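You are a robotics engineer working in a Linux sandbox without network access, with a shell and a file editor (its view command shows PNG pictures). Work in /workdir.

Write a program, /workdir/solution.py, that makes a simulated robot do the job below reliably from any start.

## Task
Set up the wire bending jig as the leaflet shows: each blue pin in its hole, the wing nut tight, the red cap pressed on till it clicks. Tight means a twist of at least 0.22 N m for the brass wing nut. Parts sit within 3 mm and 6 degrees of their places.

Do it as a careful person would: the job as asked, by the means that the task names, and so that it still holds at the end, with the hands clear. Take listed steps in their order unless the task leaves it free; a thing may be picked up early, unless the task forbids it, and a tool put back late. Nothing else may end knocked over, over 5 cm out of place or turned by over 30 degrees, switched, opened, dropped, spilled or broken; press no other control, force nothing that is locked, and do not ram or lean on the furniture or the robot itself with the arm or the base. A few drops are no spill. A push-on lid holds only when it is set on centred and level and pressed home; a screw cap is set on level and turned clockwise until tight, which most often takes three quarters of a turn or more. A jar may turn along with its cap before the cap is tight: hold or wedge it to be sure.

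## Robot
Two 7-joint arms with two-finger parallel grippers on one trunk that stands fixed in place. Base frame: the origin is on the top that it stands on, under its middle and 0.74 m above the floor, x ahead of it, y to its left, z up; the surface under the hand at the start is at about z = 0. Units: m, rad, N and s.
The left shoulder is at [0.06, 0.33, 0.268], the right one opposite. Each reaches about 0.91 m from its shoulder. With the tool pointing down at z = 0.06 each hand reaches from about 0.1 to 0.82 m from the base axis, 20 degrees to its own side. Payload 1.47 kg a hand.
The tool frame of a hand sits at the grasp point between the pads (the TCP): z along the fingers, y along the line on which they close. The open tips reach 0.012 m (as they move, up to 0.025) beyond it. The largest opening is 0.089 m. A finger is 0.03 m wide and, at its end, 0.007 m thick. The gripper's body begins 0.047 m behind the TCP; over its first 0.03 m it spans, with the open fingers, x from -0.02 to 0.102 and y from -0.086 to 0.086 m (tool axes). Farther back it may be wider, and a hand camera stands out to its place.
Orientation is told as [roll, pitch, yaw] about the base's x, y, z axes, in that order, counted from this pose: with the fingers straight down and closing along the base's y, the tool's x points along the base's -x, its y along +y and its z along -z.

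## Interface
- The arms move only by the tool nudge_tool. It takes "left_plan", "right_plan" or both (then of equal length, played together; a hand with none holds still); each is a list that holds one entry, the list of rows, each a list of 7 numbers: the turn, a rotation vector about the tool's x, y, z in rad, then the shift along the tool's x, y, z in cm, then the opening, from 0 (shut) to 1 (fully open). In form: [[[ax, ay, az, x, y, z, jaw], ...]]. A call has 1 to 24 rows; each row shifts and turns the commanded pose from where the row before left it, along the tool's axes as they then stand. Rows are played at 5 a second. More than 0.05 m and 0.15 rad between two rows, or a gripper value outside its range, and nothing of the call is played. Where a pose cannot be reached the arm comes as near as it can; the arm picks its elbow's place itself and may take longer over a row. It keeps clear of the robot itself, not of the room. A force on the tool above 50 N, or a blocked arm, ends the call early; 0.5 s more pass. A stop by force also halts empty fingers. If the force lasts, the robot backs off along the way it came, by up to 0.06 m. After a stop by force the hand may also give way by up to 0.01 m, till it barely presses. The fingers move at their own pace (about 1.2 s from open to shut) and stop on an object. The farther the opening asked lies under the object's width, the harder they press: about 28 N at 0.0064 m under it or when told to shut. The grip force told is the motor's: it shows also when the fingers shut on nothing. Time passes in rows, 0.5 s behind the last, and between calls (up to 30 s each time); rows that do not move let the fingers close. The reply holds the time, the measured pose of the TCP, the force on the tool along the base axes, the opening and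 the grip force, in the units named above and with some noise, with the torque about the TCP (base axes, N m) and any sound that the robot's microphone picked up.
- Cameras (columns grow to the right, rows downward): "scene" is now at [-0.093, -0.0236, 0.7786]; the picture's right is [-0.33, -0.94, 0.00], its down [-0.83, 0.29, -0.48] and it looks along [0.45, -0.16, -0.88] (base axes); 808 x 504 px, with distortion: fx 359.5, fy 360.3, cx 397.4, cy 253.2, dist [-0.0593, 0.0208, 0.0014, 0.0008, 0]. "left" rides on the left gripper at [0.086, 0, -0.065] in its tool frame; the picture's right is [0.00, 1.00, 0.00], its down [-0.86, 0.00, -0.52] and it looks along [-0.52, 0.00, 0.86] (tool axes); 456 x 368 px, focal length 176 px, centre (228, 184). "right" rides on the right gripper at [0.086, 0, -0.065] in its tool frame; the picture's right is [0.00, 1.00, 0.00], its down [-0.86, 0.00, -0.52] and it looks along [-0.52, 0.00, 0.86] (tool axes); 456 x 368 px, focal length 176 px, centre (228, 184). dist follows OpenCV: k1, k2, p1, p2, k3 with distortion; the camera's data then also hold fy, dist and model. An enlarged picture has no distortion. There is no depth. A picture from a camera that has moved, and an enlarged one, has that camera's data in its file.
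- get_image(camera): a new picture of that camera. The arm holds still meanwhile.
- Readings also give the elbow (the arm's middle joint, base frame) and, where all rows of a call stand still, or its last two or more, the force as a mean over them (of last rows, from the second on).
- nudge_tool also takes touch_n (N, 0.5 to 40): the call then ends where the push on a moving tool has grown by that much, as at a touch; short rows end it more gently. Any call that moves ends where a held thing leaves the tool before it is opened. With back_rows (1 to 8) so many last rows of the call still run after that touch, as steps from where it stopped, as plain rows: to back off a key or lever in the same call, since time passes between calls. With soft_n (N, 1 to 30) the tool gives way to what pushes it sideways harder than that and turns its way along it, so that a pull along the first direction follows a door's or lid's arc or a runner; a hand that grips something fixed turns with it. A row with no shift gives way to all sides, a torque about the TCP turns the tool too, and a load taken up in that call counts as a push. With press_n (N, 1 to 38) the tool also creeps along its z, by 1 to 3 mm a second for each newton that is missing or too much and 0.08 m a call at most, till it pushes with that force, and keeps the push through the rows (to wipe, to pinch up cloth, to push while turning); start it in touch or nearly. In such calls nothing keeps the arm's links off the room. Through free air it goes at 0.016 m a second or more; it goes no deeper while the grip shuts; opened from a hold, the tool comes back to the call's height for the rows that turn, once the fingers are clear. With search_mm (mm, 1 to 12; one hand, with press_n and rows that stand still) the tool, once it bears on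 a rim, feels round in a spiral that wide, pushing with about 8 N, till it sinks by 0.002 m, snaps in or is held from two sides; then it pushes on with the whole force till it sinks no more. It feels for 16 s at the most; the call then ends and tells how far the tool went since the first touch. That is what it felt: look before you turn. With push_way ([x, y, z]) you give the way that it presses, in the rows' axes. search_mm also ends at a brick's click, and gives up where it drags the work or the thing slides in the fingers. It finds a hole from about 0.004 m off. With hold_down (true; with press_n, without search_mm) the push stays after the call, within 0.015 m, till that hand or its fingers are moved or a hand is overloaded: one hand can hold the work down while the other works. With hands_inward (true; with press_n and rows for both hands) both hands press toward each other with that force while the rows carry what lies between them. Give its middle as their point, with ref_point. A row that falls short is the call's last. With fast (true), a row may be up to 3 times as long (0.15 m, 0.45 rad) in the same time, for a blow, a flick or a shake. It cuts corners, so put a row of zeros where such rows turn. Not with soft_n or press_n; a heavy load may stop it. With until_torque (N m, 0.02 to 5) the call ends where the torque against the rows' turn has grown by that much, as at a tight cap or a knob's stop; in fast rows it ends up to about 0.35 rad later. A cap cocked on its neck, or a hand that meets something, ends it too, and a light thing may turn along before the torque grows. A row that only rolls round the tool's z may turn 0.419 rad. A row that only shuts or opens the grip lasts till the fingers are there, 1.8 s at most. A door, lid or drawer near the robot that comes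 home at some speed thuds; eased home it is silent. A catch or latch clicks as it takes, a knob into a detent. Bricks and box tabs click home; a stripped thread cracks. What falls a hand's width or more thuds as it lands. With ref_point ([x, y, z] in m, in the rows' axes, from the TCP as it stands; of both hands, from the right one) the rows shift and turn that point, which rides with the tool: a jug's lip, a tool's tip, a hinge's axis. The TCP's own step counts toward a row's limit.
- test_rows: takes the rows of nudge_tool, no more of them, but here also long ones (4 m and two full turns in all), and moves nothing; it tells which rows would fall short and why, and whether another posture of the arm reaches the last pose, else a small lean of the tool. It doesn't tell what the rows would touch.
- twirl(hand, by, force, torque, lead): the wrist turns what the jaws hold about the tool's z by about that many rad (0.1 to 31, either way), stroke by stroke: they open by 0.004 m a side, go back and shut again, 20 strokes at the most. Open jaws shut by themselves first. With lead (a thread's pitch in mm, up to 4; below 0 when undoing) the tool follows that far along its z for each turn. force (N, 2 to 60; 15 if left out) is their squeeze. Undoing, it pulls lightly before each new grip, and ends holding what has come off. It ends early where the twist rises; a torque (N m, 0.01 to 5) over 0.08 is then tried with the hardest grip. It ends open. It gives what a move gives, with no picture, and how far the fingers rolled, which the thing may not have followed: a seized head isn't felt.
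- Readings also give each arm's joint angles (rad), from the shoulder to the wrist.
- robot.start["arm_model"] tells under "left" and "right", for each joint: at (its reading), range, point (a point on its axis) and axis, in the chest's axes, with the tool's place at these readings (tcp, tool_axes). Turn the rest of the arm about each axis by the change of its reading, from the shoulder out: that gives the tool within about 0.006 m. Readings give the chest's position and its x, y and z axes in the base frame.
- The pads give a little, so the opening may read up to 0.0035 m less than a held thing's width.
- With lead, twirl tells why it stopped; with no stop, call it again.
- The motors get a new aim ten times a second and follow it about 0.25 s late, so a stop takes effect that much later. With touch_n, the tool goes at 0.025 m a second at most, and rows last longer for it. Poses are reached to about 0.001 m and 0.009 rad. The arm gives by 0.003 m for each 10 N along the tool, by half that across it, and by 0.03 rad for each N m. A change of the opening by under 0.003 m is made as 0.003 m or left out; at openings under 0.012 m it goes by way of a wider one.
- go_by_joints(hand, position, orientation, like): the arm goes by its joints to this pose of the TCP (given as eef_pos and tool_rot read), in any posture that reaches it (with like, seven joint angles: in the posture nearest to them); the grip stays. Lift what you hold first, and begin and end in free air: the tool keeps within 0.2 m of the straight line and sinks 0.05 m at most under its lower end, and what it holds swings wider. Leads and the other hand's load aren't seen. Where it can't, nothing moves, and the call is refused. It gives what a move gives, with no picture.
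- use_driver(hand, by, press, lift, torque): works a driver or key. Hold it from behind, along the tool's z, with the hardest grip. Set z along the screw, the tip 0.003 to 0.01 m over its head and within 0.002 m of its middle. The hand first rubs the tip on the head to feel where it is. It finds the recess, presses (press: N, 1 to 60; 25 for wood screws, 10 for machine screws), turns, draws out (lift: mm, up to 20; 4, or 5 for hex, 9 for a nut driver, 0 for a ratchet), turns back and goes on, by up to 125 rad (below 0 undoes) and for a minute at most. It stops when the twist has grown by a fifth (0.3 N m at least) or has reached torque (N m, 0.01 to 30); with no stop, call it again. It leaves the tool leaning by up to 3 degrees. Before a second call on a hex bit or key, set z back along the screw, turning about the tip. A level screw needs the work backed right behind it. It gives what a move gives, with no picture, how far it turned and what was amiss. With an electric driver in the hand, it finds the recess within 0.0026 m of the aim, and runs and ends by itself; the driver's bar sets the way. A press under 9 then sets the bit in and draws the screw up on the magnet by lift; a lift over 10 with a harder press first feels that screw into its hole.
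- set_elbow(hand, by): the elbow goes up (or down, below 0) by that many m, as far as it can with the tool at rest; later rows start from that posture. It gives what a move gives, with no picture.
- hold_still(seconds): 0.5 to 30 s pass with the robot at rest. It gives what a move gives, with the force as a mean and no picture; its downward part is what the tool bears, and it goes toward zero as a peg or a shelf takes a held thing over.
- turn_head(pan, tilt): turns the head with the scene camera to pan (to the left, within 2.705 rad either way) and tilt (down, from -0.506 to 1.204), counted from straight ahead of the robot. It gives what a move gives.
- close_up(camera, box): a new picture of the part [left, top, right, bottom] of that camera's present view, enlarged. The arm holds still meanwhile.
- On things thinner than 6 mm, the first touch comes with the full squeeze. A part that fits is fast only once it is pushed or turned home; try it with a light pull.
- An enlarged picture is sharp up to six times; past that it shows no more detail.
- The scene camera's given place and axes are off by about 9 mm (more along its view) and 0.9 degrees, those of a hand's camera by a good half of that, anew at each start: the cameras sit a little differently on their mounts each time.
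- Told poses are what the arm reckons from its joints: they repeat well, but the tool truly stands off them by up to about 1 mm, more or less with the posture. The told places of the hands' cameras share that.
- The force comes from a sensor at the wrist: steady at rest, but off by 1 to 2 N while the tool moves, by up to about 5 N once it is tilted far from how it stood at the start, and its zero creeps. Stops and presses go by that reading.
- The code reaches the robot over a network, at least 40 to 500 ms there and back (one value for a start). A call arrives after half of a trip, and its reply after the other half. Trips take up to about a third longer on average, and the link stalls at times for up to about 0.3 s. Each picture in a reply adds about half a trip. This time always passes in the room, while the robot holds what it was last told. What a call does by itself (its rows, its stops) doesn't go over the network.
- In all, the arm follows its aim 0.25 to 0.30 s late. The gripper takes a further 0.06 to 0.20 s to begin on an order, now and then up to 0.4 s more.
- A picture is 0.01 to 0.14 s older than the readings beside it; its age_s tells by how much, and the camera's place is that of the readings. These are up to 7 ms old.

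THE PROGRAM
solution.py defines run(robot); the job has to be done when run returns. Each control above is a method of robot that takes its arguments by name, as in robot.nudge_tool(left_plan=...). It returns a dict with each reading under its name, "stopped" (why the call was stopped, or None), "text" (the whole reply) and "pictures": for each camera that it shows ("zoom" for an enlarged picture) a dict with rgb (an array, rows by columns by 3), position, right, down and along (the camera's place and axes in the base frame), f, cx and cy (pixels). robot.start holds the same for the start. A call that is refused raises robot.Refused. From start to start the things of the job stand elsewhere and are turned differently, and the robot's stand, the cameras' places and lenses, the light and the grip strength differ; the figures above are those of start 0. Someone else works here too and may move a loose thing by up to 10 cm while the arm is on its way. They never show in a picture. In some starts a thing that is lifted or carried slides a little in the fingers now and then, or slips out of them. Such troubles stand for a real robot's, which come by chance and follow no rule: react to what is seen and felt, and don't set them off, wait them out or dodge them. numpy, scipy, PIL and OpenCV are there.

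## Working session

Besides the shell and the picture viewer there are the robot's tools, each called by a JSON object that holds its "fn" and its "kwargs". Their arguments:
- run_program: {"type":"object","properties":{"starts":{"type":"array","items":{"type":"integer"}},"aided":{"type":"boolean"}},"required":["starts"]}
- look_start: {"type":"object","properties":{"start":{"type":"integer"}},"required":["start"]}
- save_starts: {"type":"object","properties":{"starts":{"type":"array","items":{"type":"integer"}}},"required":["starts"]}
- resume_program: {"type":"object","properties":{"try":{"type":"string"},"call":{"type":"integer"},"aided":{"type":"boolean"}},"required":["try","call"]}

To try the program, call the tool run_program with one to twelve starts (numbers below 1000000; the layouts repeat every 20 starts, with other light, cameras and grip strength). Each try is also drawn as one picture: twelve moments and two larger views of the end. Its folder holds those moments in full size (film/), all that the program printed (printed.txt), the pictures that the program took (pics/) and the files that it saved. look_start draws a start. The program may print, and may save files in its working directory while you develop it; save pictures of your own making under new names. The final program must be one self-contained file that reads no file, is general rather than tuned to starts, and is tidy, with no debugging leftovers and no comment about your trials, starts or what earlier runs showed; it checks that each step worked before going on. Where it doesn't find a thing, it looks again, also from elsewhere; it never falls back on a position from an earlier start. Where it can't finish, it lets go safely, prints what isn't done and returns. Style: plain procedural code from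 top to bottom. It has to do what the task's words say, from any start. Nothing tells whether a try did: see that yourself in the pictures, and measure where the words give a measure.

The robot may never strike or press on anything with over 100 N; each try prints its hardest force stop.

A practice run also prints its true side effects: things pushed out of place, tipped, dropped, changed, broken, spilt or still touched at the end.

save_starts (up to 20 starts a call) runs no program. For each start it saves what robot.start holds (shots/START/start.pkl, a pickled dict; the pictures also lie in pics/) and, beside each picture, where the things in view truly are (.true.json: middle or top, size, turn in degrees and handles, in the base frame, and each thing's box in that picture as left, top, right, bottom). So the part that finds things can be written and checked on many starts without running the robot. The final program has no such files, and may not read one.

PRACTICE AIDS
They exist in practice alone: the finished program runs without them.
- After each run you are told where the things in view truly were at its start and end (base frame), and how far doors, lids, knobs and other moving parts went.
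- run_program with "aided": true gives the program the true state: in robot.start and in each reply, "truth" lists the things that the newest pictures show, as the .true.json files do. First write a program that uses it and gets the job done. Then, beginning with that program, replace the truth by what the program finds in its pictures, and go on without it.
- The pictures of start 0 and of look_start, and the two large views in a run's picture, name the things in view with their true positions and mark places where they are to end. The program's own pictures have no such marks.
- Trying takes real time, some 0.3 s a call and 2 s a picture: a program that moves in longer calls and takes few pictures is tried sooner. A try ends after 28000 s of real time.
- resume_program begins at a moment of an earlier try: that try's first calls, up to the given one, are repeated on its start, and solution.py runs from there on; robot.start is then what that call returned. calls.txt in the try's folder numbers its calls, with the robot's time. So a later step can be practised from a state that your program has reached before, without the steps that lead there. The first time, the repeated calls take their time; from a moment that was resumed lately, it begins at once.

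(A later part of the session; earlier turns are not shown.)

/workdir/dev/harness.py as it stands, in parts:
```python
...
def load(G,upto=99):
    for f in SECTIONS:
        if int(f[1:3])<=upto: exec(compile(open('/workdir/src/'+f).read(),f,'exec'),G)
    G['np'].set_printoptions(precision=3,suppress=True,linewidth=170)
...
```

View /workdir/runs/044_start214/film.png

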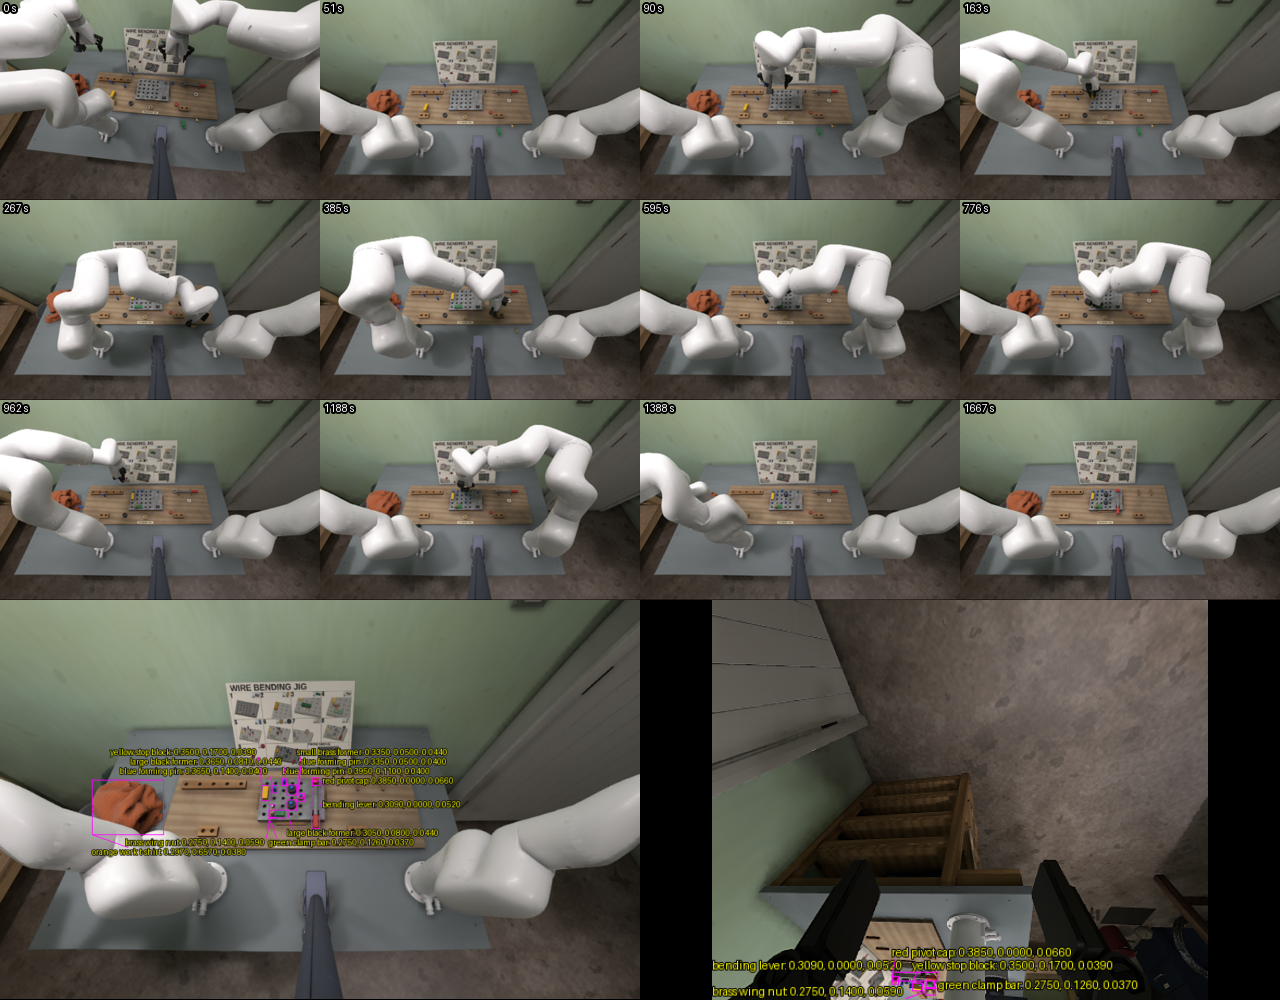

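{"fn": "run_program", "kwargs": {"starts": [210,211,212,213,216,217,218,219,234,221,226,235]}}

```text
start 210: the program ran to its end; ended at 1420 s after 678 calls; force stops 0; side effects: none; picture: runs/045_start210/film.png
truly, at the start (base frame, m): blue forming pin middle [0.376, 0.363, 0.034], turned 27.0 degrees; blue forming pin middle [0.493, 0.271, 0.034], turned -16.0 degrees; blue forming pin middle [0.468, 0.482, 0.006], turned -177.0 degrees; blue forming pin middle [0.494, 0.176, 0.034], turned -40.0 degrees; blue forming pin middle [0.495, 0.223, 0.034], turned 38.0 degrees; large black former middle [0.256, 0.373, 0.022], turned -40.0 degrees; large black former middle [0.317, 0.389, 0.022], turned -75.0 degrees; small brass former middle [0.194, 0.156, 0.008], turned -21.0 degrees; yellow stop block middle [0.352, 0.2, 0.029], turned -80.0 degrees; green clamp bar middle [0.174, -0.223, 0.008], turned -92.0 degrees; white pivot collar middle [0.271, -0.09, 0.019], turned 124.0 degrees; bending lever middle [0.45, -0.245, 0.028], turned 0.0 degrees; brass wing nut middle [0.287, -0.261, 0.022], turned -80.0 degrees; red pivot cap middle [0.317, -0.11, 0.022], turned -46.0 degrees; drilled jig plate middle [0.385, 0.03, 0.041], turned -90.0 degrees; bending jig work board middle [0.365, 0.03, 0.014], turned -90.0 degrees
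truly, at the end (base frame, m): blue forming pin middle [0.385, 0.0, 0.04], turned -120.0 degrees; blue forming pin middle [0.415, 0.03, 0.04], turned -118.0 degrees; blue forming pin middle [0.355, 0.03, 0.04], turned 161.0 degrees; blue forming pin middle [0.445, 0.06, 0.04], turned -146.0 degrees; blue forming pin middle [0.415, 0.09, 0.04], turned -169.0 degrees; large black former middle [0.356, 0.03, 0.044], turned -101.0 degrees; large black former middle [0.415, 0.03, 0.044], turned -148.0 degrees; small brass former middle [0.385, 0.0, 0.044], turned -125.0 degrees; yellow stop block middle [0.4, 0.12, 0.039], turned -90.0 degrees; green clamp bar middle [0.325, 0.077, 0.037], turned -90.0 degrees; white pivot collar middle [0.435, -0.05, 0.041], turned 31.0 degrees; bending lever middle [0.36, -0.05, 0.052], turned -91.0 degrees; brass wing nut middle [0.325, 0.09, 0.059], turned 168.0 degrees; red pivot cap middle [0.435, -0.05, 0.066], turned 160.0 degrees
The wing nut is down and resists a twist of 0.3 N m.
The cap has clicked on.
The jig is set up as the leaflet shows.

start 211: the program ran to its end; ended at 1429 s after 671 calls; force stops 0; side effects: none; picture: runs/045_start211/film.png
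truly, at the start (base frame, m): blue forming pin middle [0.497, 0.233, 0.034], turned 61.0 degrees; blue forming pin middle [0.49, 0.314, 0.034], turned 40.0 degrees; blue forming pin middle [0.376, 0.067, 0.034], turned 99.0 degrees; blue forming pin middle [0.409, 0.151, 0.034], turned 150.0 degrees; blue forming pin middle [0.493, -0.145, 0.034], turned -56.0 degrees; large black former middle [0.357, 0.22, 0.022], turned -91.0 degrees; large black former middle [0.24, -0.071, 0.022], turned -126.0 degrees; small brass former middle [0.256, 0.298, 0.022], turned -141.0 degrees; yellow stop block middle [0.183, 0.241, 0.015], turned 89.0 degrees; green clamp bar middle [0.237, -0.274, 0.022], turned 75.0 degrees; white pivot collar middle [0.348, -0.379, 0.019], turned 105.0 degrees; bending lever middle [0.45, -0.345, 0.028], turned 0.0 degrees; brass wing nut middle [0.177, -0.327, 0.008], turned -68.0 degrees; red pivot cap middle [0.314, -0.253, 0.022], turned -60.0 degrees; drilled jig plate middle [0.385, -0.07, 0.041], turned -90.0 degrees; bending jig work board middle [0.365, -0.07, 0.014], turned -90.0 degrees
truly, at the end (base frame, m): blue forming pin middle [0.445, -0.04, 0.04], turned -149.0 degrees; blue forming pin middle [0.355, -0.07, 0.04], turned -4.0 degrees; blue forming pin middle [0.385, -0.1, 0.04], turned -32.0 degrees; blue forming pin middle [0.415, -0.07, 0.04], turned 45.0 degrees; blue forming pin middle [0.415, -0.01, 0.04], turned -123.0 degrees; large black former middle [0.356, -0.07, 0.044], turned -28.0 degrees; large black former middle [0.415, -0.069, 0.044], turned -91.0 degrees; small brass former middle [0.386, -0.1, 0.044], turned -118.0 degrees; yellow stop block middle [0.4, 0.02, 0.039], turned 90.0 degrees; green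 clamp bar middle [0.325, -0.024, 0.037], turned -90.0 degrees; white pivot collar middle [0.435, -0.15, 0.041], turned -159.0 degrees; bending lever middle [0.359, -0.15, 0.052], turned -90.0 degrees; brass wing nut middle [0.325, -0.01, 0.059], turned 57.0 degrees; red pivot cap middle [0.435, -0.15, 0.066], turned -50.0 degrees
The wing nut is down and resists a twist of 0.3 N m.
The left hand has lost the black former.
The cap has clicked on.
The jig is set up as the leaflet shows.

start 212: the program ran to its end; ended at 1314 s after 753 calls; force stops 0; side effects: none; picture: runs/045_start212/film.png
truly, at the start (base frame, m): blue forming pin middle [0.511, 0.305, 0.034], turned -4.0 degrees; blue forming pin middle [0.476, 0.313, 0.034], turned 31.0 degrees; blue forming pin middle [0.375, 0.391, 0.034], turned -139.0 degrees; blue forming pin middle [0.462, 0.159, 0.034], turned 99.0 degrees; blue forming pin middle [0.495, 0.201, 0.034], turned 178.0 degrees; large black former middle [0.281, 0.381, 0.022], turned 116.0 degrees; large black former middle [0.331, 0.188, 0.022], turned -140.0 degrees; small brass former middle [0.202, 0.088, 0.008], turned -78.0 degrees; yellow stop block middle [0.309, 0.247, 0.029], turned 25.0 degrees; green clamp bar middle [0.245, -0.311, 0.022], turned 125.0 degrees; white pivot collar middle [0.322, -0.155, 0.019], turned 95.0 degrees; bending lever middle [0.45, -0.245, 0.028], turned 0.0 degrees; brass wing nut middle [0.202, -0.176, 0.01], turned 159.0 degrees; red pivot cap middle [0.234, -0.114, 0.022], turned -45.0 degrees; bending jig leaflet middle [0.632, 0.136, 0.133], turned -89.0 degrees; drilled jig plate middle [0.385, 0.03, 0.041], turned -90.0 degrees
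truly, at the end (base frame, m): blue forming pin middle [0.415, 0.09, 0.04], turned -11.0 degrees; blue forming pin middle [0.445, 0.06, 0.04], turned -138.0 degrees; blue forming pin middle [0.355, 0.03, 0.04], turned 171.0 degrees; blue forming pin middle [0.385, 0.0, 0.04], turned 141.0 degrees; blue forming pin middle [0.415, 0.03, 0.04], turned 145.0 degrees; large black former middle [0.355, 0.03, 0.044], turned 55.0 degrees; large black former middle [0.415, 0.03, 0.044], turned -154.0 degrees; small brass former middle [0.385, 0.0, 0.044], turned -26.0 degrees; yellow stop block middle [0.4, 0.12, 0.039], turned -90.0 degrees; green clamp bar middle [0.325, 0.076, 0.037], turned -90.0 degrees; white pivot collar middle [0.435, -0.05, 0.041], turned -163.0 degrees; bending lever middle [0.36, -0.05, 0.052], turned -90.0 degrees; brass wing nut middle [0.325, 0.09, 0.059], turned 173.0 degrees; red pivot cap middle [0.435, -0.05, 0.066], turned -172.0 degrees
The left hand has lost the block.
The right hand has lost the bar.
The right hand has lost the nut.
The wing nut is down and resists a twist of 0.3 N m.
The cap has clicked on.
The jig is set up as the leaflet shows.

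start 213: the program ran to its end; ended at 1355 s after 692 calls; force stops 0; side effects: none; picture: runs/045_start213/film.png
truly, at the start (base frame, m): blue forming pin middle [0.497, 0.307, 0.034], turned -18.0 degrees; blue forming pin middle [0.44, 0.438, 0.034], turned -103.0 degrees; blue forming pin middle [0.386, 0.354, 0.034], turned 116.0 degrees; blue forming pin middle [0.535, 0.004, 0.013], turned -26.0 degrees; blue forming pin middle [0.415, 0.183, 0.034], turned -161.0 degrees; large black former middle [0.266, 0.093, 0.022], turned -114.0 degrees; large black former middle [0.352, 0.219, 0.022], turned 147.0 degrees; small brass former middle [0.182, 0.239, 0.008], turned -17.0 degrees; yellow stop block middle [0.354, 0.392, 0.029], turned 77.0 degrees; green clamp bar middle [0.227, -0.246, 0.022], turned -68.0 degrees; white pivot collar middle [0.37, -0.219, 0.019], turned 81.0 degrees; bending lever middle [0.45, -0.245, 0.028], turned 0.0 degrees; brass wing nut middle [0.174, -0.308, 0.008], turned -103.0 degrees; red pivot cap middle [0.226, -0.099, 0.022], turned -97.0 degrees; drilled jig plate middle [0.385, 0.03, 0.041], turned -90.0 degrees; bending jig work board middle [0.365, 0.03, 0.014], turned -90.0 degrees
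truly, at the end (base frame, m): blue forming pin middle [0.415, 0.03, 0.04], turned 64.0 degrees; blue forming pin middle [0.385, 0.0, 0.04], turned -167.0 degrees; blue forming pin middle [0.445, 0.06, 0.04], turned 77.0 degrees; blue forming pin middle [0.355, 0.03, 0.04], turned 149.0 degrees; blue forming pin middle [0.415, 0.09, 0.04], turned 85.0 degrees; large black former middle [0.355, 0.03, 0.044], turned -156.0 degrees; large black former middle [0.416, 0.03, 0.044], turned 111.0 degrees; small brass former middle [0.385, 0.0, 0.044], turned 36.0 degrees; yellow stop block middle [0.4, 0.12, 0.039], turned 90.0 degrees; green clamp bar middle [0.325, 0.076, 0.037], turned -90.0 degrees; white pivot collar middle [0.435, -0.05, 0.041], turned -159.0 degrees; bending lever middle [0.36, -0.05, 0.052], turned -90.0 degrees; brass wing nut middle [0.325, 0.09, 0.059], turned 162.0 degrees; red pivot cap middle [0.435, -0.05, 0.066], turned -11.0 degrees
The right hand has lost the nut.
The wing nut is down and resists a twist of 0.3 N m.
The cap has clicked on.
The jig is set up as the leaflet shows.

start 216: the program ran to its end; ended at 1065 s after 612 calls; force stops 0; side effects: none; picture: runs/045_start216/film.png
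truly, at the start (base frame, m): blue forming pin middle [0.39, 0.154, 0.034], turned 14.0 degrees; blue forming pin middle [0.489, 0.264, 0.034], turned -21.0 degrees; blue forming pin middle [0.491, 0.378, 0.034], turned -43.0 degrees; blue forming pin middle [0.401, 0.187, 0.034], turned -112.0 degrees; blue forming pin middle [0.409, 0.111, 0.034], turned 138.0 degrees; large black former middle [0.222, 0.074, 0.022], turned 78.0 degrees; large black former middle [0.235, 0.148, 0.022], turned -90.0 degrees; small brass former middle [0.325, 0.147, 0.022], turned 170.0 degrees; yellow stop block middle [0.307, 0.35, 0.029], turned -151.0 degrees; green clamp bar middle [0.276, -0.333, 0.022], turned -50.0 degrees; white pivot collar middle [0.393, -0.398, 0.019], turned -152.0 degrees; bending lever middle [0.45, -0.295, 0.028], turned 0.0 degrees; brass wing nut middle [0.172, -0.282, 0.008], turned 64.0 degrees; red pivot cap middle [0.351, -0.285, 0.022], turned 83.0 degrees; drilled jig plate middle [0.385, -0.02, 0.041], turned -90.0 degrees; bending jig work board middle [0.365, -0.02, 0.014], turned -90.0 degrees
truly, at the end (base frame, m): blue forming pin middle [0.415, 0.04, 0.04], turned 44.0 degrees; blue forming pin middle [0.385, -0.05, 0.04], turned 13.0 degrees; blue forming pin middle [0.355, -0.02, 0.04], turned -44.0 degrees; blue forming pin middle [0.415, -0.02, 0.04], turned -40.0 degrees; blue forming pin middle [0.445, 0.01, 0.04], turned -10.0 degrees; large black former middle [0.355, -0.02, 0.044], turned 147.0 degrees; large black former middle [0.415, -0.019, 0.044], turned 152.0 degrees; small brass former middle [0.385, -0.05, 0.044], turned 147.0 degrees; yellow stop block middle [0.4, 0.07, 0.039], turned 90.0 degrees; green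 clamp bar middle [0.325, 0.026, 0.037], turned -90.0 degrees; white pivot collar middle [0.435, -0.1, 0.041], turned -80.0 degrees; bending lever middle [0.36, -0.1, 0.052], turned -90.0 degrees; brass wing nut middle [0.325, 0.04, 0.059], turned -32.0 degrees; red pivot cap middle [0.435, -0.1, 0.066], turned 20.0 degrees
The wing nut is down and resists a twist of 0.3 N m.
The left hand has lost the pin.
The cap has clicked on.
The jig is set up as the leaflet shows.

start 217: the program ran to its end; ended at 1558 s after 818 calls; force stops 0; side effects: none; picture: runs/045_start217/film.png
truly, at the start (base frame, m): blue forming pin middle [0.384, 0.303, 0.034], turned -135.0 degrees; blue forming pin middle [0.375, 0.193, 0.034], turned -137.0 degrees; blue forming pin middle [0.41, 0.405, 0.034], turned 26.0 degrees; blue forming pin middle [0.422, 0.216, 0.034], turned 112.0 degrees; blue forming pin middle [0.535, 0.118, 0.013], turned -74.0 degrees; large black former middle [0.205, 0.361, 0.016], turned 57.0 degrees; large black former middle [0.256, 0.13, 0.022], turned 1.0 degrees; small brass former middle [0.19, 0.266, 0.008], turned -129.0 degrees; yellow stop block middle [0.299, 0.238, 0.029], turned 126.0 degrees; green clamp bar middle [0.188, -0.275, 0.009], turned -20.0 degrees; white pivot collar middle [0.19, -0.144, 0.005], turned 151.0 degrees; bending lever middle [0.45, -0.245, 0.028], turned 0.0 degrees; brass wing nut middle [0.294, -0.252, 0.022], turned 93.0 degrees; red pivot cap middle [0.173, -0.059, 0.008], turned 30.0 degrees; drilled jig plate middle [0.385, 0.03, 0.041], turned -90.0 degrees; bending jig leaflet middle [0.645, 0.03, 0.133], turned -90.0 degrees
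truly, at the end (base frame, m): blue forming pin middle [0.415, 0.03, 0.04], turned 40.0 degrees; blue forming pin middle [0.445, 0.06, 0.04], turned -129.0 degrees; blue forming pin middle [0.385, 0.0, 0.04], turned -153.0 degrees; blue forming pin middle [0.415, 0.09, 0.04], turned 83.0 degrees; blue forming pin middle [0.355, 0.03, 0.04], turned 7.0 degrees; large black former middle [0.415, 0.03, 0.044], turned 90.0 degrees; large black former middle [0.355, 0.03, 0.044], turned -22.0 degrees; small brass former middle [0.385, 0.0, 0.044], turned -51.0 degrees; yellow stop block middle [0.399, 0.12, 0.039], turned 89.0 degrees; green clamp bar middle [0.325, 0.075, 0.037], turned -90.0 degrees; white pivot collar middle [0.435, -0.05, 0.041], turned 145.0 degrees; bending lever middle [0.359, -0.05, 0.052], turned -90.0 degrees; brass wing nut middle [0.325, 0.09, 0.059], turned -12.0 degrees; red pivot cap middle [0.435, -0.05, 0.066], turned 5.0 degrees
The wing nut is down and resists a twist of 0.3 N m.
The left hand has lost the black former.
The cap has clicked on.
The jig is set up as the leaflet shows.

start 218: the program ran to its end; ended at 1218 s after 686 calls; force stops 0; side effects: none; picture: runs/045_start218/film.png
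truly, at the start (base frame, m): blue forming pin middle [0.355, 0.456, 0.034], turned 53.0 degrees; blue forming pin middle [0.494, 0.434, 0.034], turned 127.0 degrees; blue forming pin middle [0.418, 0.32, 0.034], turned 149.0 degrees; blue forming pin middle [0.541, 0.263, 0.02], turned 116.0 degrees; blue forming pin middle [0.496, 0.175, 0.034], turned 70.0 degrees; large black former middle [0.244, 0.399, 0.022], turned 71.0 degrees; large black former middle [0.2, 0.05, 0.014], turned -118.0 degrees; small brass former middle [0.253, 0.159, 0.022], turned 73.0 degrees; yellow stop block middle [0.328, 0.345, 0.029], turned -96.0 degrees; green clamp bar middle [0.161, -0.279, 0.008], turned 20.0 degrees; white pivot collar middle [0.218, -0.343, 0.019], turned 120.0 degrees; bending lever middle [0.45, -0.245, 0.028], turned 0.0 degrees; brass wing nut middle [0.2, -0.175, 0.01], turned -9.0 degrees; red pivot cap middle [0.409, -0.194, 0.022], turned -76.0 degrees; drilled jig plate middle [0.385, 0.03, 0.041], turned -90.0 degrees; bending jig work board middle [0.365, 0.03, 0.014], turned -90.0 degrees
truly, at the end (base frame, m): blue forming pin middle [0.445, 0.06, 0.04], turned -89.0 degrees; blue forming pin middle [0.415, 0.03, 0.04], turned 35.0 degrees; blue forming pin middle [0.415, 0.09, 0.04], turned -70.0 degrees; blue forming pin middle [0.355, 0.03, 0.04], turned 169.0 degrees; blue forming pin middle [0.385, 0.0, 0.04], turned 168.0 degrees; large black former middle [0.415, 0.03, 0.044], turned 70.0 degrees; large black former middle [0.355, 0.03, 0.044], turned 179.0 degrees; small brass former middle [0.385, 0.0, 0.044], turned -19.0 degrees; yellow stop block middle [0.4, 0.12, 0.039], turned -90.0 degrees; green clamp bar middle [0.325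, 0.076, 0.037], turned -90.0 degrees; white pivot collar middle [0.435, -0.05, 0.041], turned 138.0 degrees; bending lever middle [0.36, -0.05, 0.052], turned -90.0 degrees; brass wing nut middle [0.325, 0.09, 0.059], turned 170.0 degrees; red pivot cap middle [0.435, -0.05, 0.066], turned -3.0 degrees
The left hand has lost the bar.
The wing nut is down and resists a twist of 0.3 N m.
The cap has clicked on.
The jig is set up as the leaflet shows.

start 219: the program ran to its end; ended at 1502 s after 724 calls; force stops 0; side effects: none; picture: runs/045_start219/film.png
truly, at the start (base frame, m): blue forming pin middle [0.399, 0.279, 0.034], turned -105.0 degrees; blue forming pin middle [0.376, 0.162, 0.034], turned 97.0 degrees; blue forming pin middle [0.436, 0.445, 0.034], turned -35.0 degrees; blue forming pin middle [0.526, 0.262, 0.02], turned -19.0 degrees; blue forming pin middle [0.479, 0.211, 0.034], turned -90.0 degrees; large black former middle [0.203, 0.239, 0.015], turned -171.0 degrees; large black former middle [0.315, 0.289, 0.022], turned -135.0 degrees; small brass former middle [0.196, 0.299, 0.008], turned -178.0 degrees; yellow stop block middle [0.22, 0.05, 0.029], turned -171.0 degrees; green clamp bar middle [0.294, -0.271, 0.022], turned 138.0 degrees; white pivot collar middle [0.36, -0.348, 0.019], turned 131.0 degrees; bending lever middle [0.45, -0.245, 0.028], turned 0.0 degrees; brass wing nut middle [0.197, -0.279, 0.008], turned -47.0 degrees; red pivot cap middle [0.337, -0.152, 0.022], turned 1.0 degrees; drilled jig plate middle [0.385, 0.03, 0.041], turned -90.0 degrees; bending jig work board middle [0.365, 0.03, 0.014], turned -90.0 degrees
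truly, at the end (base frame, m): blue forming pin middle [0.415, 0.03, 0.04], turned -144.0 degrees; blue forming pin middle [0.445, 0.06, 0.04], turned 156.0 degrees; blue forming pin middle [0.415, 0.09, 0.04], turned 171.0 degrees; blue forming pin middle [0.385, 0.0, 0.04], turned -98.0 degrees; blue forming pin middle [0.355, 0.03, 0.04], turned -156.0 degrees; large black former middle [0.356, 0.03, 0.044], turned -37.0 degrees; large black former middle [0.416, 0.03, 0.044], turned -56.0 degrees; small brass former middle [0.385, 0.0, 0.044], turned -95.0 degrees; yellow stop block middle [0.4, 0.12, 0.039], turned 90.0 degrees; green clamp bar middle [0.325, 0.077, 0.037], turned -90.0 degrees; white pivot collar middle [0.435, -0.05, 0.041], turned -149.0 degrees; bending lever middle [0.359, -0.05, 0.052], turned -90.0 degrees; brass wing nut middle [0.325, 0.09, 0.059], turned 179.0 degrees; red pivot cap middle [0.435, -0.05, 0.066], turned -139.0 degrees
The left hand has lost the block.
The wing nut is down and resists a twist of 0.3 N m.
The left hand has lost the pin.
The cap has clicked on.
The jig is set up as the leaflet shows.

start 234: the program ran to its end; ended at 1414 s after 764 calls; force stops 0; side effects: none; picture: runs/045_start234/film.png
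truly, at the start (base frame, m): blue forming pin middle [0.343, 0.276, 0.034], turned 84.0 degrees; blue forming pin middle [0.369, 0.377, 0.034], turned -80.0 degrees; blue forming pin middle [0.29, 0.535, 0.014], turned -46.0 degrees; blue forming pin middle [0.455, 0.241, 0.034], turned -84.0 degrees; blue forming pin middle [0.399, -0.054, 0.034], turned 88.0 degrees; large black former middle [0.152, 0.378, 0.015], turned -75.0 degrees; large black former middle [0.224, 0.213, 0.022], turned -170.0 degrees; small brass former middle [0.208, 0.081, 0.022], turned 180.0 degrees; yellow stop block middle [0.274, 0.344, 0.029], turned 79.0 degrees; green clamp bar middle [0.12, -0.129, 0.008], turned 16.0 degrees; white pivot collar middle [0.329, -0.215, 0.019], turned 104.0 degrees; bending lever middle [0.4, -0.195, 0.028], turned 0.0 degrees; brass wing nut middle [0.157, -0.22, 0.01], turned 67.0 degrees; red pivot cap middle [0.242, -0.083, 0.022], turned -88.0 degrees; drilled jig plate middle [0.335, 0.08, 0.041], turned -90.0 degrees; bending jig leaflet middle [0.584, 0.08, 0.133], turned -89.0 degrees
truly, at the end (base frame, m): blue forming pin middle [0.335, 0.05, 0.04], turned 80.0 degrees; blue forming pin middle [0.365, 0.14, 0.04], turned -123.0 degrees; blue forming pin middle [0.305, 0.08, 0.04], turned 63.0 degrees; blue forming pin middle [0.365, 0.08, 0.04], turned -18.0 degrees; blue forming pin middle [0.395, 0.11, 0.04], turned 56.0 degrees; large black former middle [0.305, 0.08, 0.044], turned -150.0 degrees; large black former middle [0.366, 0.08, 0.044], turned -82.0 degrees; small brass former middle [0.335, 0.049, 0.044], turned 67.0 degrees; yellow stop block middle [0.35, 0.17, 0.039], turned 90.0 degrees; green clamp bar middle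 [0.275, 0.126, 0.037], turned -90.0 degrees; white pivot collar middle [0.385, 0.0, 0.041], turned -149.0 degrees; bending lever middle [0.309, 0.0, 0.052], turned -90.0 degrees; brass wing nut middle [0.275, 0.14, 0.059], turned -4.0 degrees; red pivot cap middle [0.385, 0.0, 0.066], turned -30.0 degrees; orange work t-shirt middle [0.307, 0.655, 0.038], its own corners (two of the hem, then the upper outer ends) [[0.307, 0.776, 0.007], [0.315, 0.64, 0.001], [0.194, 0.752, 0.004], [0.37, 0.737, 0.001]], the middle of its top edge [0.287, 0.531, 0.007], 13% lying open
The left hand has lost the nut.
The wing nut is down and resists a twist of 0.3 N m.
The cap has clicked on.
The jig is set up as the leaflet shows.

start 221: the program ran to its end; ended at 1472 s after 848 calls; force stops 0; side effects: none; picture: runs/045_start221/film.png
truly, at the start (base frame, m): blue forming pin middle [0.44, 0.195, 0.034], turned 92.0 degrees; blue forming pin middle [0.438, 0.233, 0.034], turned 100.0 degrees; blue forming pin middle [0.317, 0.358, 0.034], turned -84.0 degrees; blue forming pin middle [0.463, 0.148, 0.034], turned 75.0 degrees; blue forming pin middle [0.455, -0.136, 0.034], turned -142.0 degrees; large black former middle [0.21, 0.057, 0.022], turned -88.0 degrees; large black former middle [0.211, 0.133, 0.022], turned -127.0 degrees; small brass former middle [0.168, -0.062, 0.022], turned -4.0 degrees; yellow stop block middle [0.27, 0.307, 0.029], turned 175.0 degrees; green clamp bar middle [0.176, -0.285, 0.024], turned -122.0 degrees; white pivot collar middle [0.284, -0.445, 0.019], turned -97.0 degrees; bending lever middle [0.4, -0.345, 0.028], turned 0.0 degrees; brass wing nut middle [0.151, -0.361, 0.01], turned -177.0 degrees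; red pivot cap middle [0.29, -0.387, 0.022], turned -38.0 degrees; bending jig leaflet middle [0.594, 0.039, 0.133], turned -92.0 degrees; drilled jig plate middle [0.335, -0.07, 0.041], turned -90.0 degrees
truly, at the end (base frame, m): blue forming pin middle [0.395, -0.04, 0.04], turned 175.0 degrees; blue forming pin middle [0.365, -0.01, 0.04], turned 52.0 degrees; blue forming pin middle [0.365, -0.07, 0.04], turned -19.0 degrees; blue forming pin middle [0.305, -0.07, 0.04], turned 34.0 degrees; blue forming pin middle [0.335, -0.1, 0.04], turned -121.0 degrees; large black former middle [0.305, -0.069, 0.044], turned 55.0 degrees; large black former middle [0.365, -0.07, 0.044], turned 167.0 degrees; small brass former middle [0.335, -0.099, 0.044], turned 134.0 degrees; yellow stop block middle [0.35, 0.02, 0.039], turned 90.0 degrees; green clamp bar middle [0.275, -0.024, 0.037], turned -90.0 degrees; white pivot collar middle [0.385, -0.15, 0.041], turned 151.0 degrees; bending lever middle [0.309, -0.15, 0.052], turned -90.0 degrees; brass wing nut middle [0.275, -0.01, 0.059], turned 49.0 degrees; red pivot cap middle [0.385, -0.15, 0.066], turned 27.0 degrees
The left hand has lost the nut.
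The wing nut is down and resists a twist of 0.3 N m.
The left hand has lost the pin.
The right hand has lost the black former.
The cap has clicked on.
The jig is set up as the leaflet shows.

start 226: the program ran to its end; ended at 1108 s after 615 calls; force stops 0; side effects: none; picture: runs/045_start226/film.png
truly, at the start (base frame, m): blue forming pin middle [0.514, 0.316, 0.034], turned 175.0 degrees; blue forming pin middle [0.482, 0.373, 0.034], turned 49.0 degrees; blue forming pin middle [0.377, 0.367, 0.034], turned 28.0 degrees; blue forming pin middle [0.481, 0.128, 0.034], turned -57.0 degrees; blue forming pin middle [0.422, 0.184, 0.034], turned -109.0 degrees; large black former middle [0.256, 0.327, 0.022], turned -164.0 degrees; large black former middle [0.216, 0.035, 0.022], turned 140.0 degrees; small brass former middle [0.327, 0.204, 0.022], turned 89.0 degrees; yellow stop block middle [0.216, 0.121, 0.029], turned -167.0 degrees; green clamp bar middle [0.167, -0.318, 0.008], turned -58.0 degrees; white pivot collar middle [0.344, -0.373, 0.019], turned -146.0 degrees; bending lever middle [0.45, -0.295, 0.028], turned 0.0 degrees; brass wing nut middle [0.172, -0.259, 0.008], turned 0.0 degrees; red pivot cap middle [0.257, -0.125, 0.022], turned 163.0 degrees; drilled jig plate middle [0.385, -0.02, 0.041], turned -90.0 degrees; bending jig leaflet middle [0.644, 0.011, 0.133], turned -91.0 degrees
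truly, at the end (base frame, m): blue forming pin middle [0.385, -0.05, 0.04], turned 46.0 degrees; blue forming pin middle [0.445, 0.01, 0.04], turned 157.0 degrees; blue forming pin middle [0.415, -0.02, 0.04], turned -60.0 degrees; blue forming pin middle [0.415, 0.04, 0.04], turned 123.0 degrees; blue forming pin middle [0.355, -0.02, 0.04], turned -126.0 degrees; large black former middle [0.415, -0.02, 0.044], turned 52.0 degrees; large black former middle [0.355, -0.02, 0.044], turned 105.0 degrees; small brass former middle [0.386, -0.05, 0.044], turned 10.0 degrees; yellow stop block middle [0.4, 0.07, 0.039], turned -90.0 degrees; green clamp bar middle [0.326, 0.026, 0.037], turned -90.0 degrees; white pivot collar middle [0.435, -0.1, 0.041], turned 61.0 degrees; bending lever middle [0.359, -0.099, 0.052], turned -90.0 degrees; brass wing nut middle [0.325, 0.04, 0.059], turned -17.0 degrees; red pivot cap middle [0.435, -0.1, 0.066], turned 132.0 degrees
The wing nut is down and resists a twist of 0.3 N m.
The cap has clicked on.
The jig is set up as the leaflet shows.

start 235: the program ran to its end; ended at 1534 s after 721 calls; force stops 0; side effects: none; picture: runs/045_start235/film.png
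truly, at the start (base frame, m): blue forming pin middle [0.537, 0.252, 0.006], turned 87.0 degrees; blue forming pin middle [0.456, 0.303, 0.034], turned -60.0 degrees; blue forming pin middle [0.482, 0.208, 0.034], turned -100.0 degrees; blue forming pin middle [0.514, 0.107, 0.034], turned -78.0 degrees; blue forming pin middle [0.437, 0.03, 0.034], turned -105.0 degrees; large black former middle [0.339, 0.036, 0.022], turned -123.0 degrees; large black former middle [0.357, 0.218, 0.022], turned -96.0 degrees; small brass former middle [0.222, -0.141, 0.022], turned 115.0 degrees; yellow stop block middle [0.268, 0.1, 0.03], turned -48.0 degrees; green clamp bar middle [0.157, -0.345, 0.008], turned -80.0 degrees; white pivot collar middle [0.363, -0.483, 0.019], turned 19.0 degrees; bending lever middle [0.45, -0.395, 0.028], turned 0.0 degrees; brass wing nut middle [0.198, -0.424, 0.008], turned -150.0 degrees; red pivot cap middle [0.261, -0.524, 0.022], turned 28.0 degrees; drilled jig plate middle [0.385, -0.12, 0.041], turned -90.0 degrees; bending jig work board middle [0.365, -0.12, 0.014], turned -90.0 degrees
truly, at the end (base frame, m): blue forming pin middle [0.355, -0.12, 0.04], turned 39.0 degrees; blue forming pin middle [0.385, -0.15, 0.04], turned -20.0 degrees; blue forming pin middle [0.445, -0.09, 0.04], turned 3.0 degrees; blue forming pin middle [0.415, -0.12, 0.04], turned 27.0 degrees; blue forming pin middle [0.415, -0.06, 0.04], turned 112.0 degrees; large black former middle [0.355, -0.119, 0.044], turned -150.0 degrees; large black former middle [0.415, -0.12, 0.044], turned -166.0 degrees; small brass former middle [0.385, -0.15, 0.044], turned -13.0 degrees; yellow stop block middle [0.4, -0.03, 0.039], turned 90.0 degrees;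 green clamp bar middle [0.326, -0.074, 0.037], turned -90.0 degrees; white pivot collar middle [0.435, -0.2, 0.041], turned -167.0 degrees; bending lever middle [0.36, -0.2, 0.052], turned -90.0 degrees; brass wing nut middle [0.325, -0.06, 0.059], turned 53.0 degrees; red pivot cap middle [0.435, -0.2, 0.066], turned 105.0 degrees
The wing nut is down and resists a twist of 0.3 N m.
The left hand has lost the pin.
The cap has clicked on.
The jig is set up as the leaflet shows.
```

```bash
cd /workdir && for d in runs/044_* runs/045_*; do cmp -s solution.py $d/solution.py || echo "differs $d"; done
echo "lost lines: $(cat runs/04[45]_*/printed.txt | grep -c 'has lost')  in tries: $(grep -l 'has lost' runs/04[45]_*/printed.txt | wc -l)"
echo "twist: $(grep -l 'resists a twist' runs/04[45]_*/printed.txt | wc -l) click: $(grep -l 'has clicked on' runs/04[45]_*/printed.txt | wc -l) done: $(grep -l 'is set up as' runs/04[45]_*/printed.txt | wc -l) of $(ls -d runs/04[45]_* | wc -l)"
cat runs/04[45]_*/printed.txt | sort | uniq -c | sort -rn
grep -n "open(\|pickle\|truth\|imwrite\|\.save\|np\.load\|import os\|import sys" solution.py; grep -n "#" solution.py
python - <<'E'
import glob, json
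for s in (2, 14, 22, 34):
    for f in glob.glob(f'/workdir/shots/{s}/**/*.true.json', recursive=True):
        d = json.load(open(f))
        t = json.dumps(d)
        i = t.find('shirt')
        if i >= 0:
            print(s, f, t[max(i-30,0):i+420]); break
E
```

```text
lost lines: 26  in tries: 17
twist: 24 click: 24 done: 24 of 24
     24 The wing nut is down and resists a twist of 0.3 N m.
     24 The jig is set up as the leaflet shows.
     24 The cap has clicked on.
      7 The left hand has lost the pin.
      5 The left hand has lost the nut.
      3 The left hand has lost the block.
      2 The right hand has lost the nut.
      2 The right hand has lost the black former.
      2 The left hand has lost the black former.
      1 The right hand has lost the collar.
      1 The right hand has lost the cap.
      1 The right hand has lost the bar.
      1 The left hand has lost the brass former.
      1 The left hand has lost the bar.
17:# ---------------------------------------------------------------- poses (4 x 4, singly or in stacks)
80:# ---------------------------------------------------------------- convex solids (sizes given in mm)
159:# ---------------------------------------------------------------- the jig, from the middle of the plate's top
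175:    box((-80, 80), (-110, 110), (-22, 0)),                      # plate
176:    box((-170, 130), (-430, 430), (-36, -22)),                  # board
177:    rod(6, 0, 31, 1.2, 50, -80), rod(4, 0, 21, 0.5, -60, 60),   # post and stud
180:    box((-50, 50), (-122, 122), (-22, -14)),                    # cleats
182:    box((-132, -98), (-247, -183), (-22, -8)),                  # racks
183:    box((40, 90), (-231, -221), (-22, -14)), box((40, 90), (-320, -310), (-22, -14)),   # rests of the lever
184:    box((360, 560), (-1100, 1100), (-36, 1500)),                # wall behind the bench
191:# ---------------------------------------------------------------- the parts
223:# On a flat top the nut rolls onto a wing; with its hub in the lever's cradle it stays level.
225:# Each part's attitudes for resting are listed best first; its twins are the turns that leave its outline much the same.
257:# The leaflet's steps in their order: a name, the kind of part and its pose on the plate.
271:# ---------------------------------------------------------------- the gripper, in the tool's frame
308:# ---------------------------------------------------------------- pictures
370:# ---------------------------------------------------------------- fitting a shape to pictures
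701:# ---------------------------------------------------------------- the room as a map of heights, a mm to the cell
755:# ---------------------------------------------------------------- the arms
760:# The robot keeps these balls (x, y, z, radius) of a finger, from its tip, and of half a hand 7 mm off two drums
761:# (x, radius, bottom, top) round an arm's foot. What it stands on is on the map.
921:# ---------------------------------------------------------------- moving
1081:# ---------------------------------------------------------------- taking pictures
1111:# ---------------------------------------------------------------- the plate, the cameras' mounts and the surroundings
1243:# ---------------------------------------------------------------- finding the parts
1442:# ---------------------------------------------------------------- choosing how to move a part
1746:# ---------------------------------------------------------------- picking up and setting down
1920:# ---------------------------------------------------------------- fitting a part
2096:# ---------------------------------------------------------------- the job
```

View /workdir/runs/045_start221/film.png

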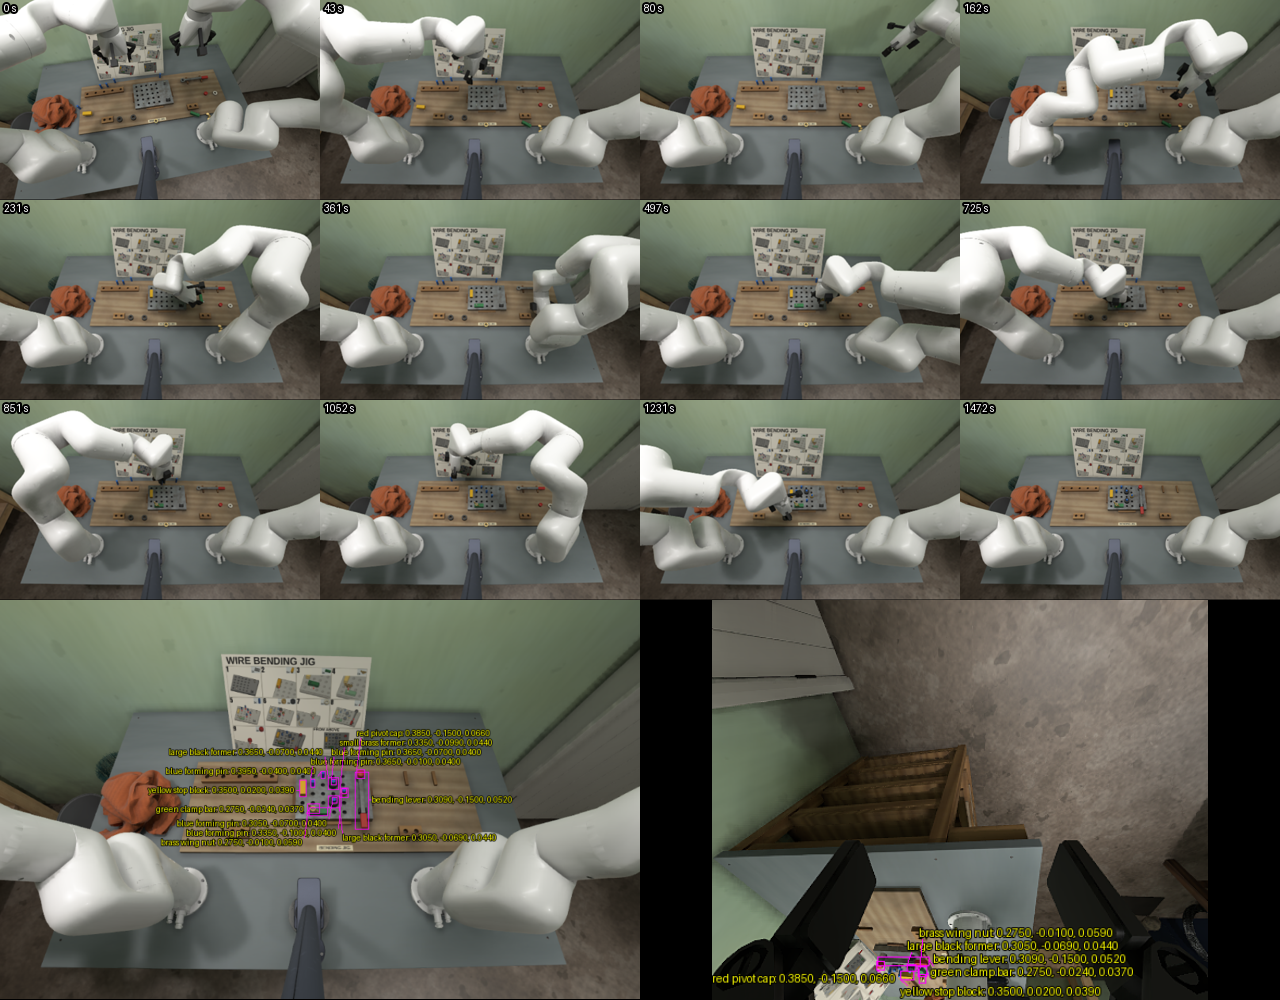

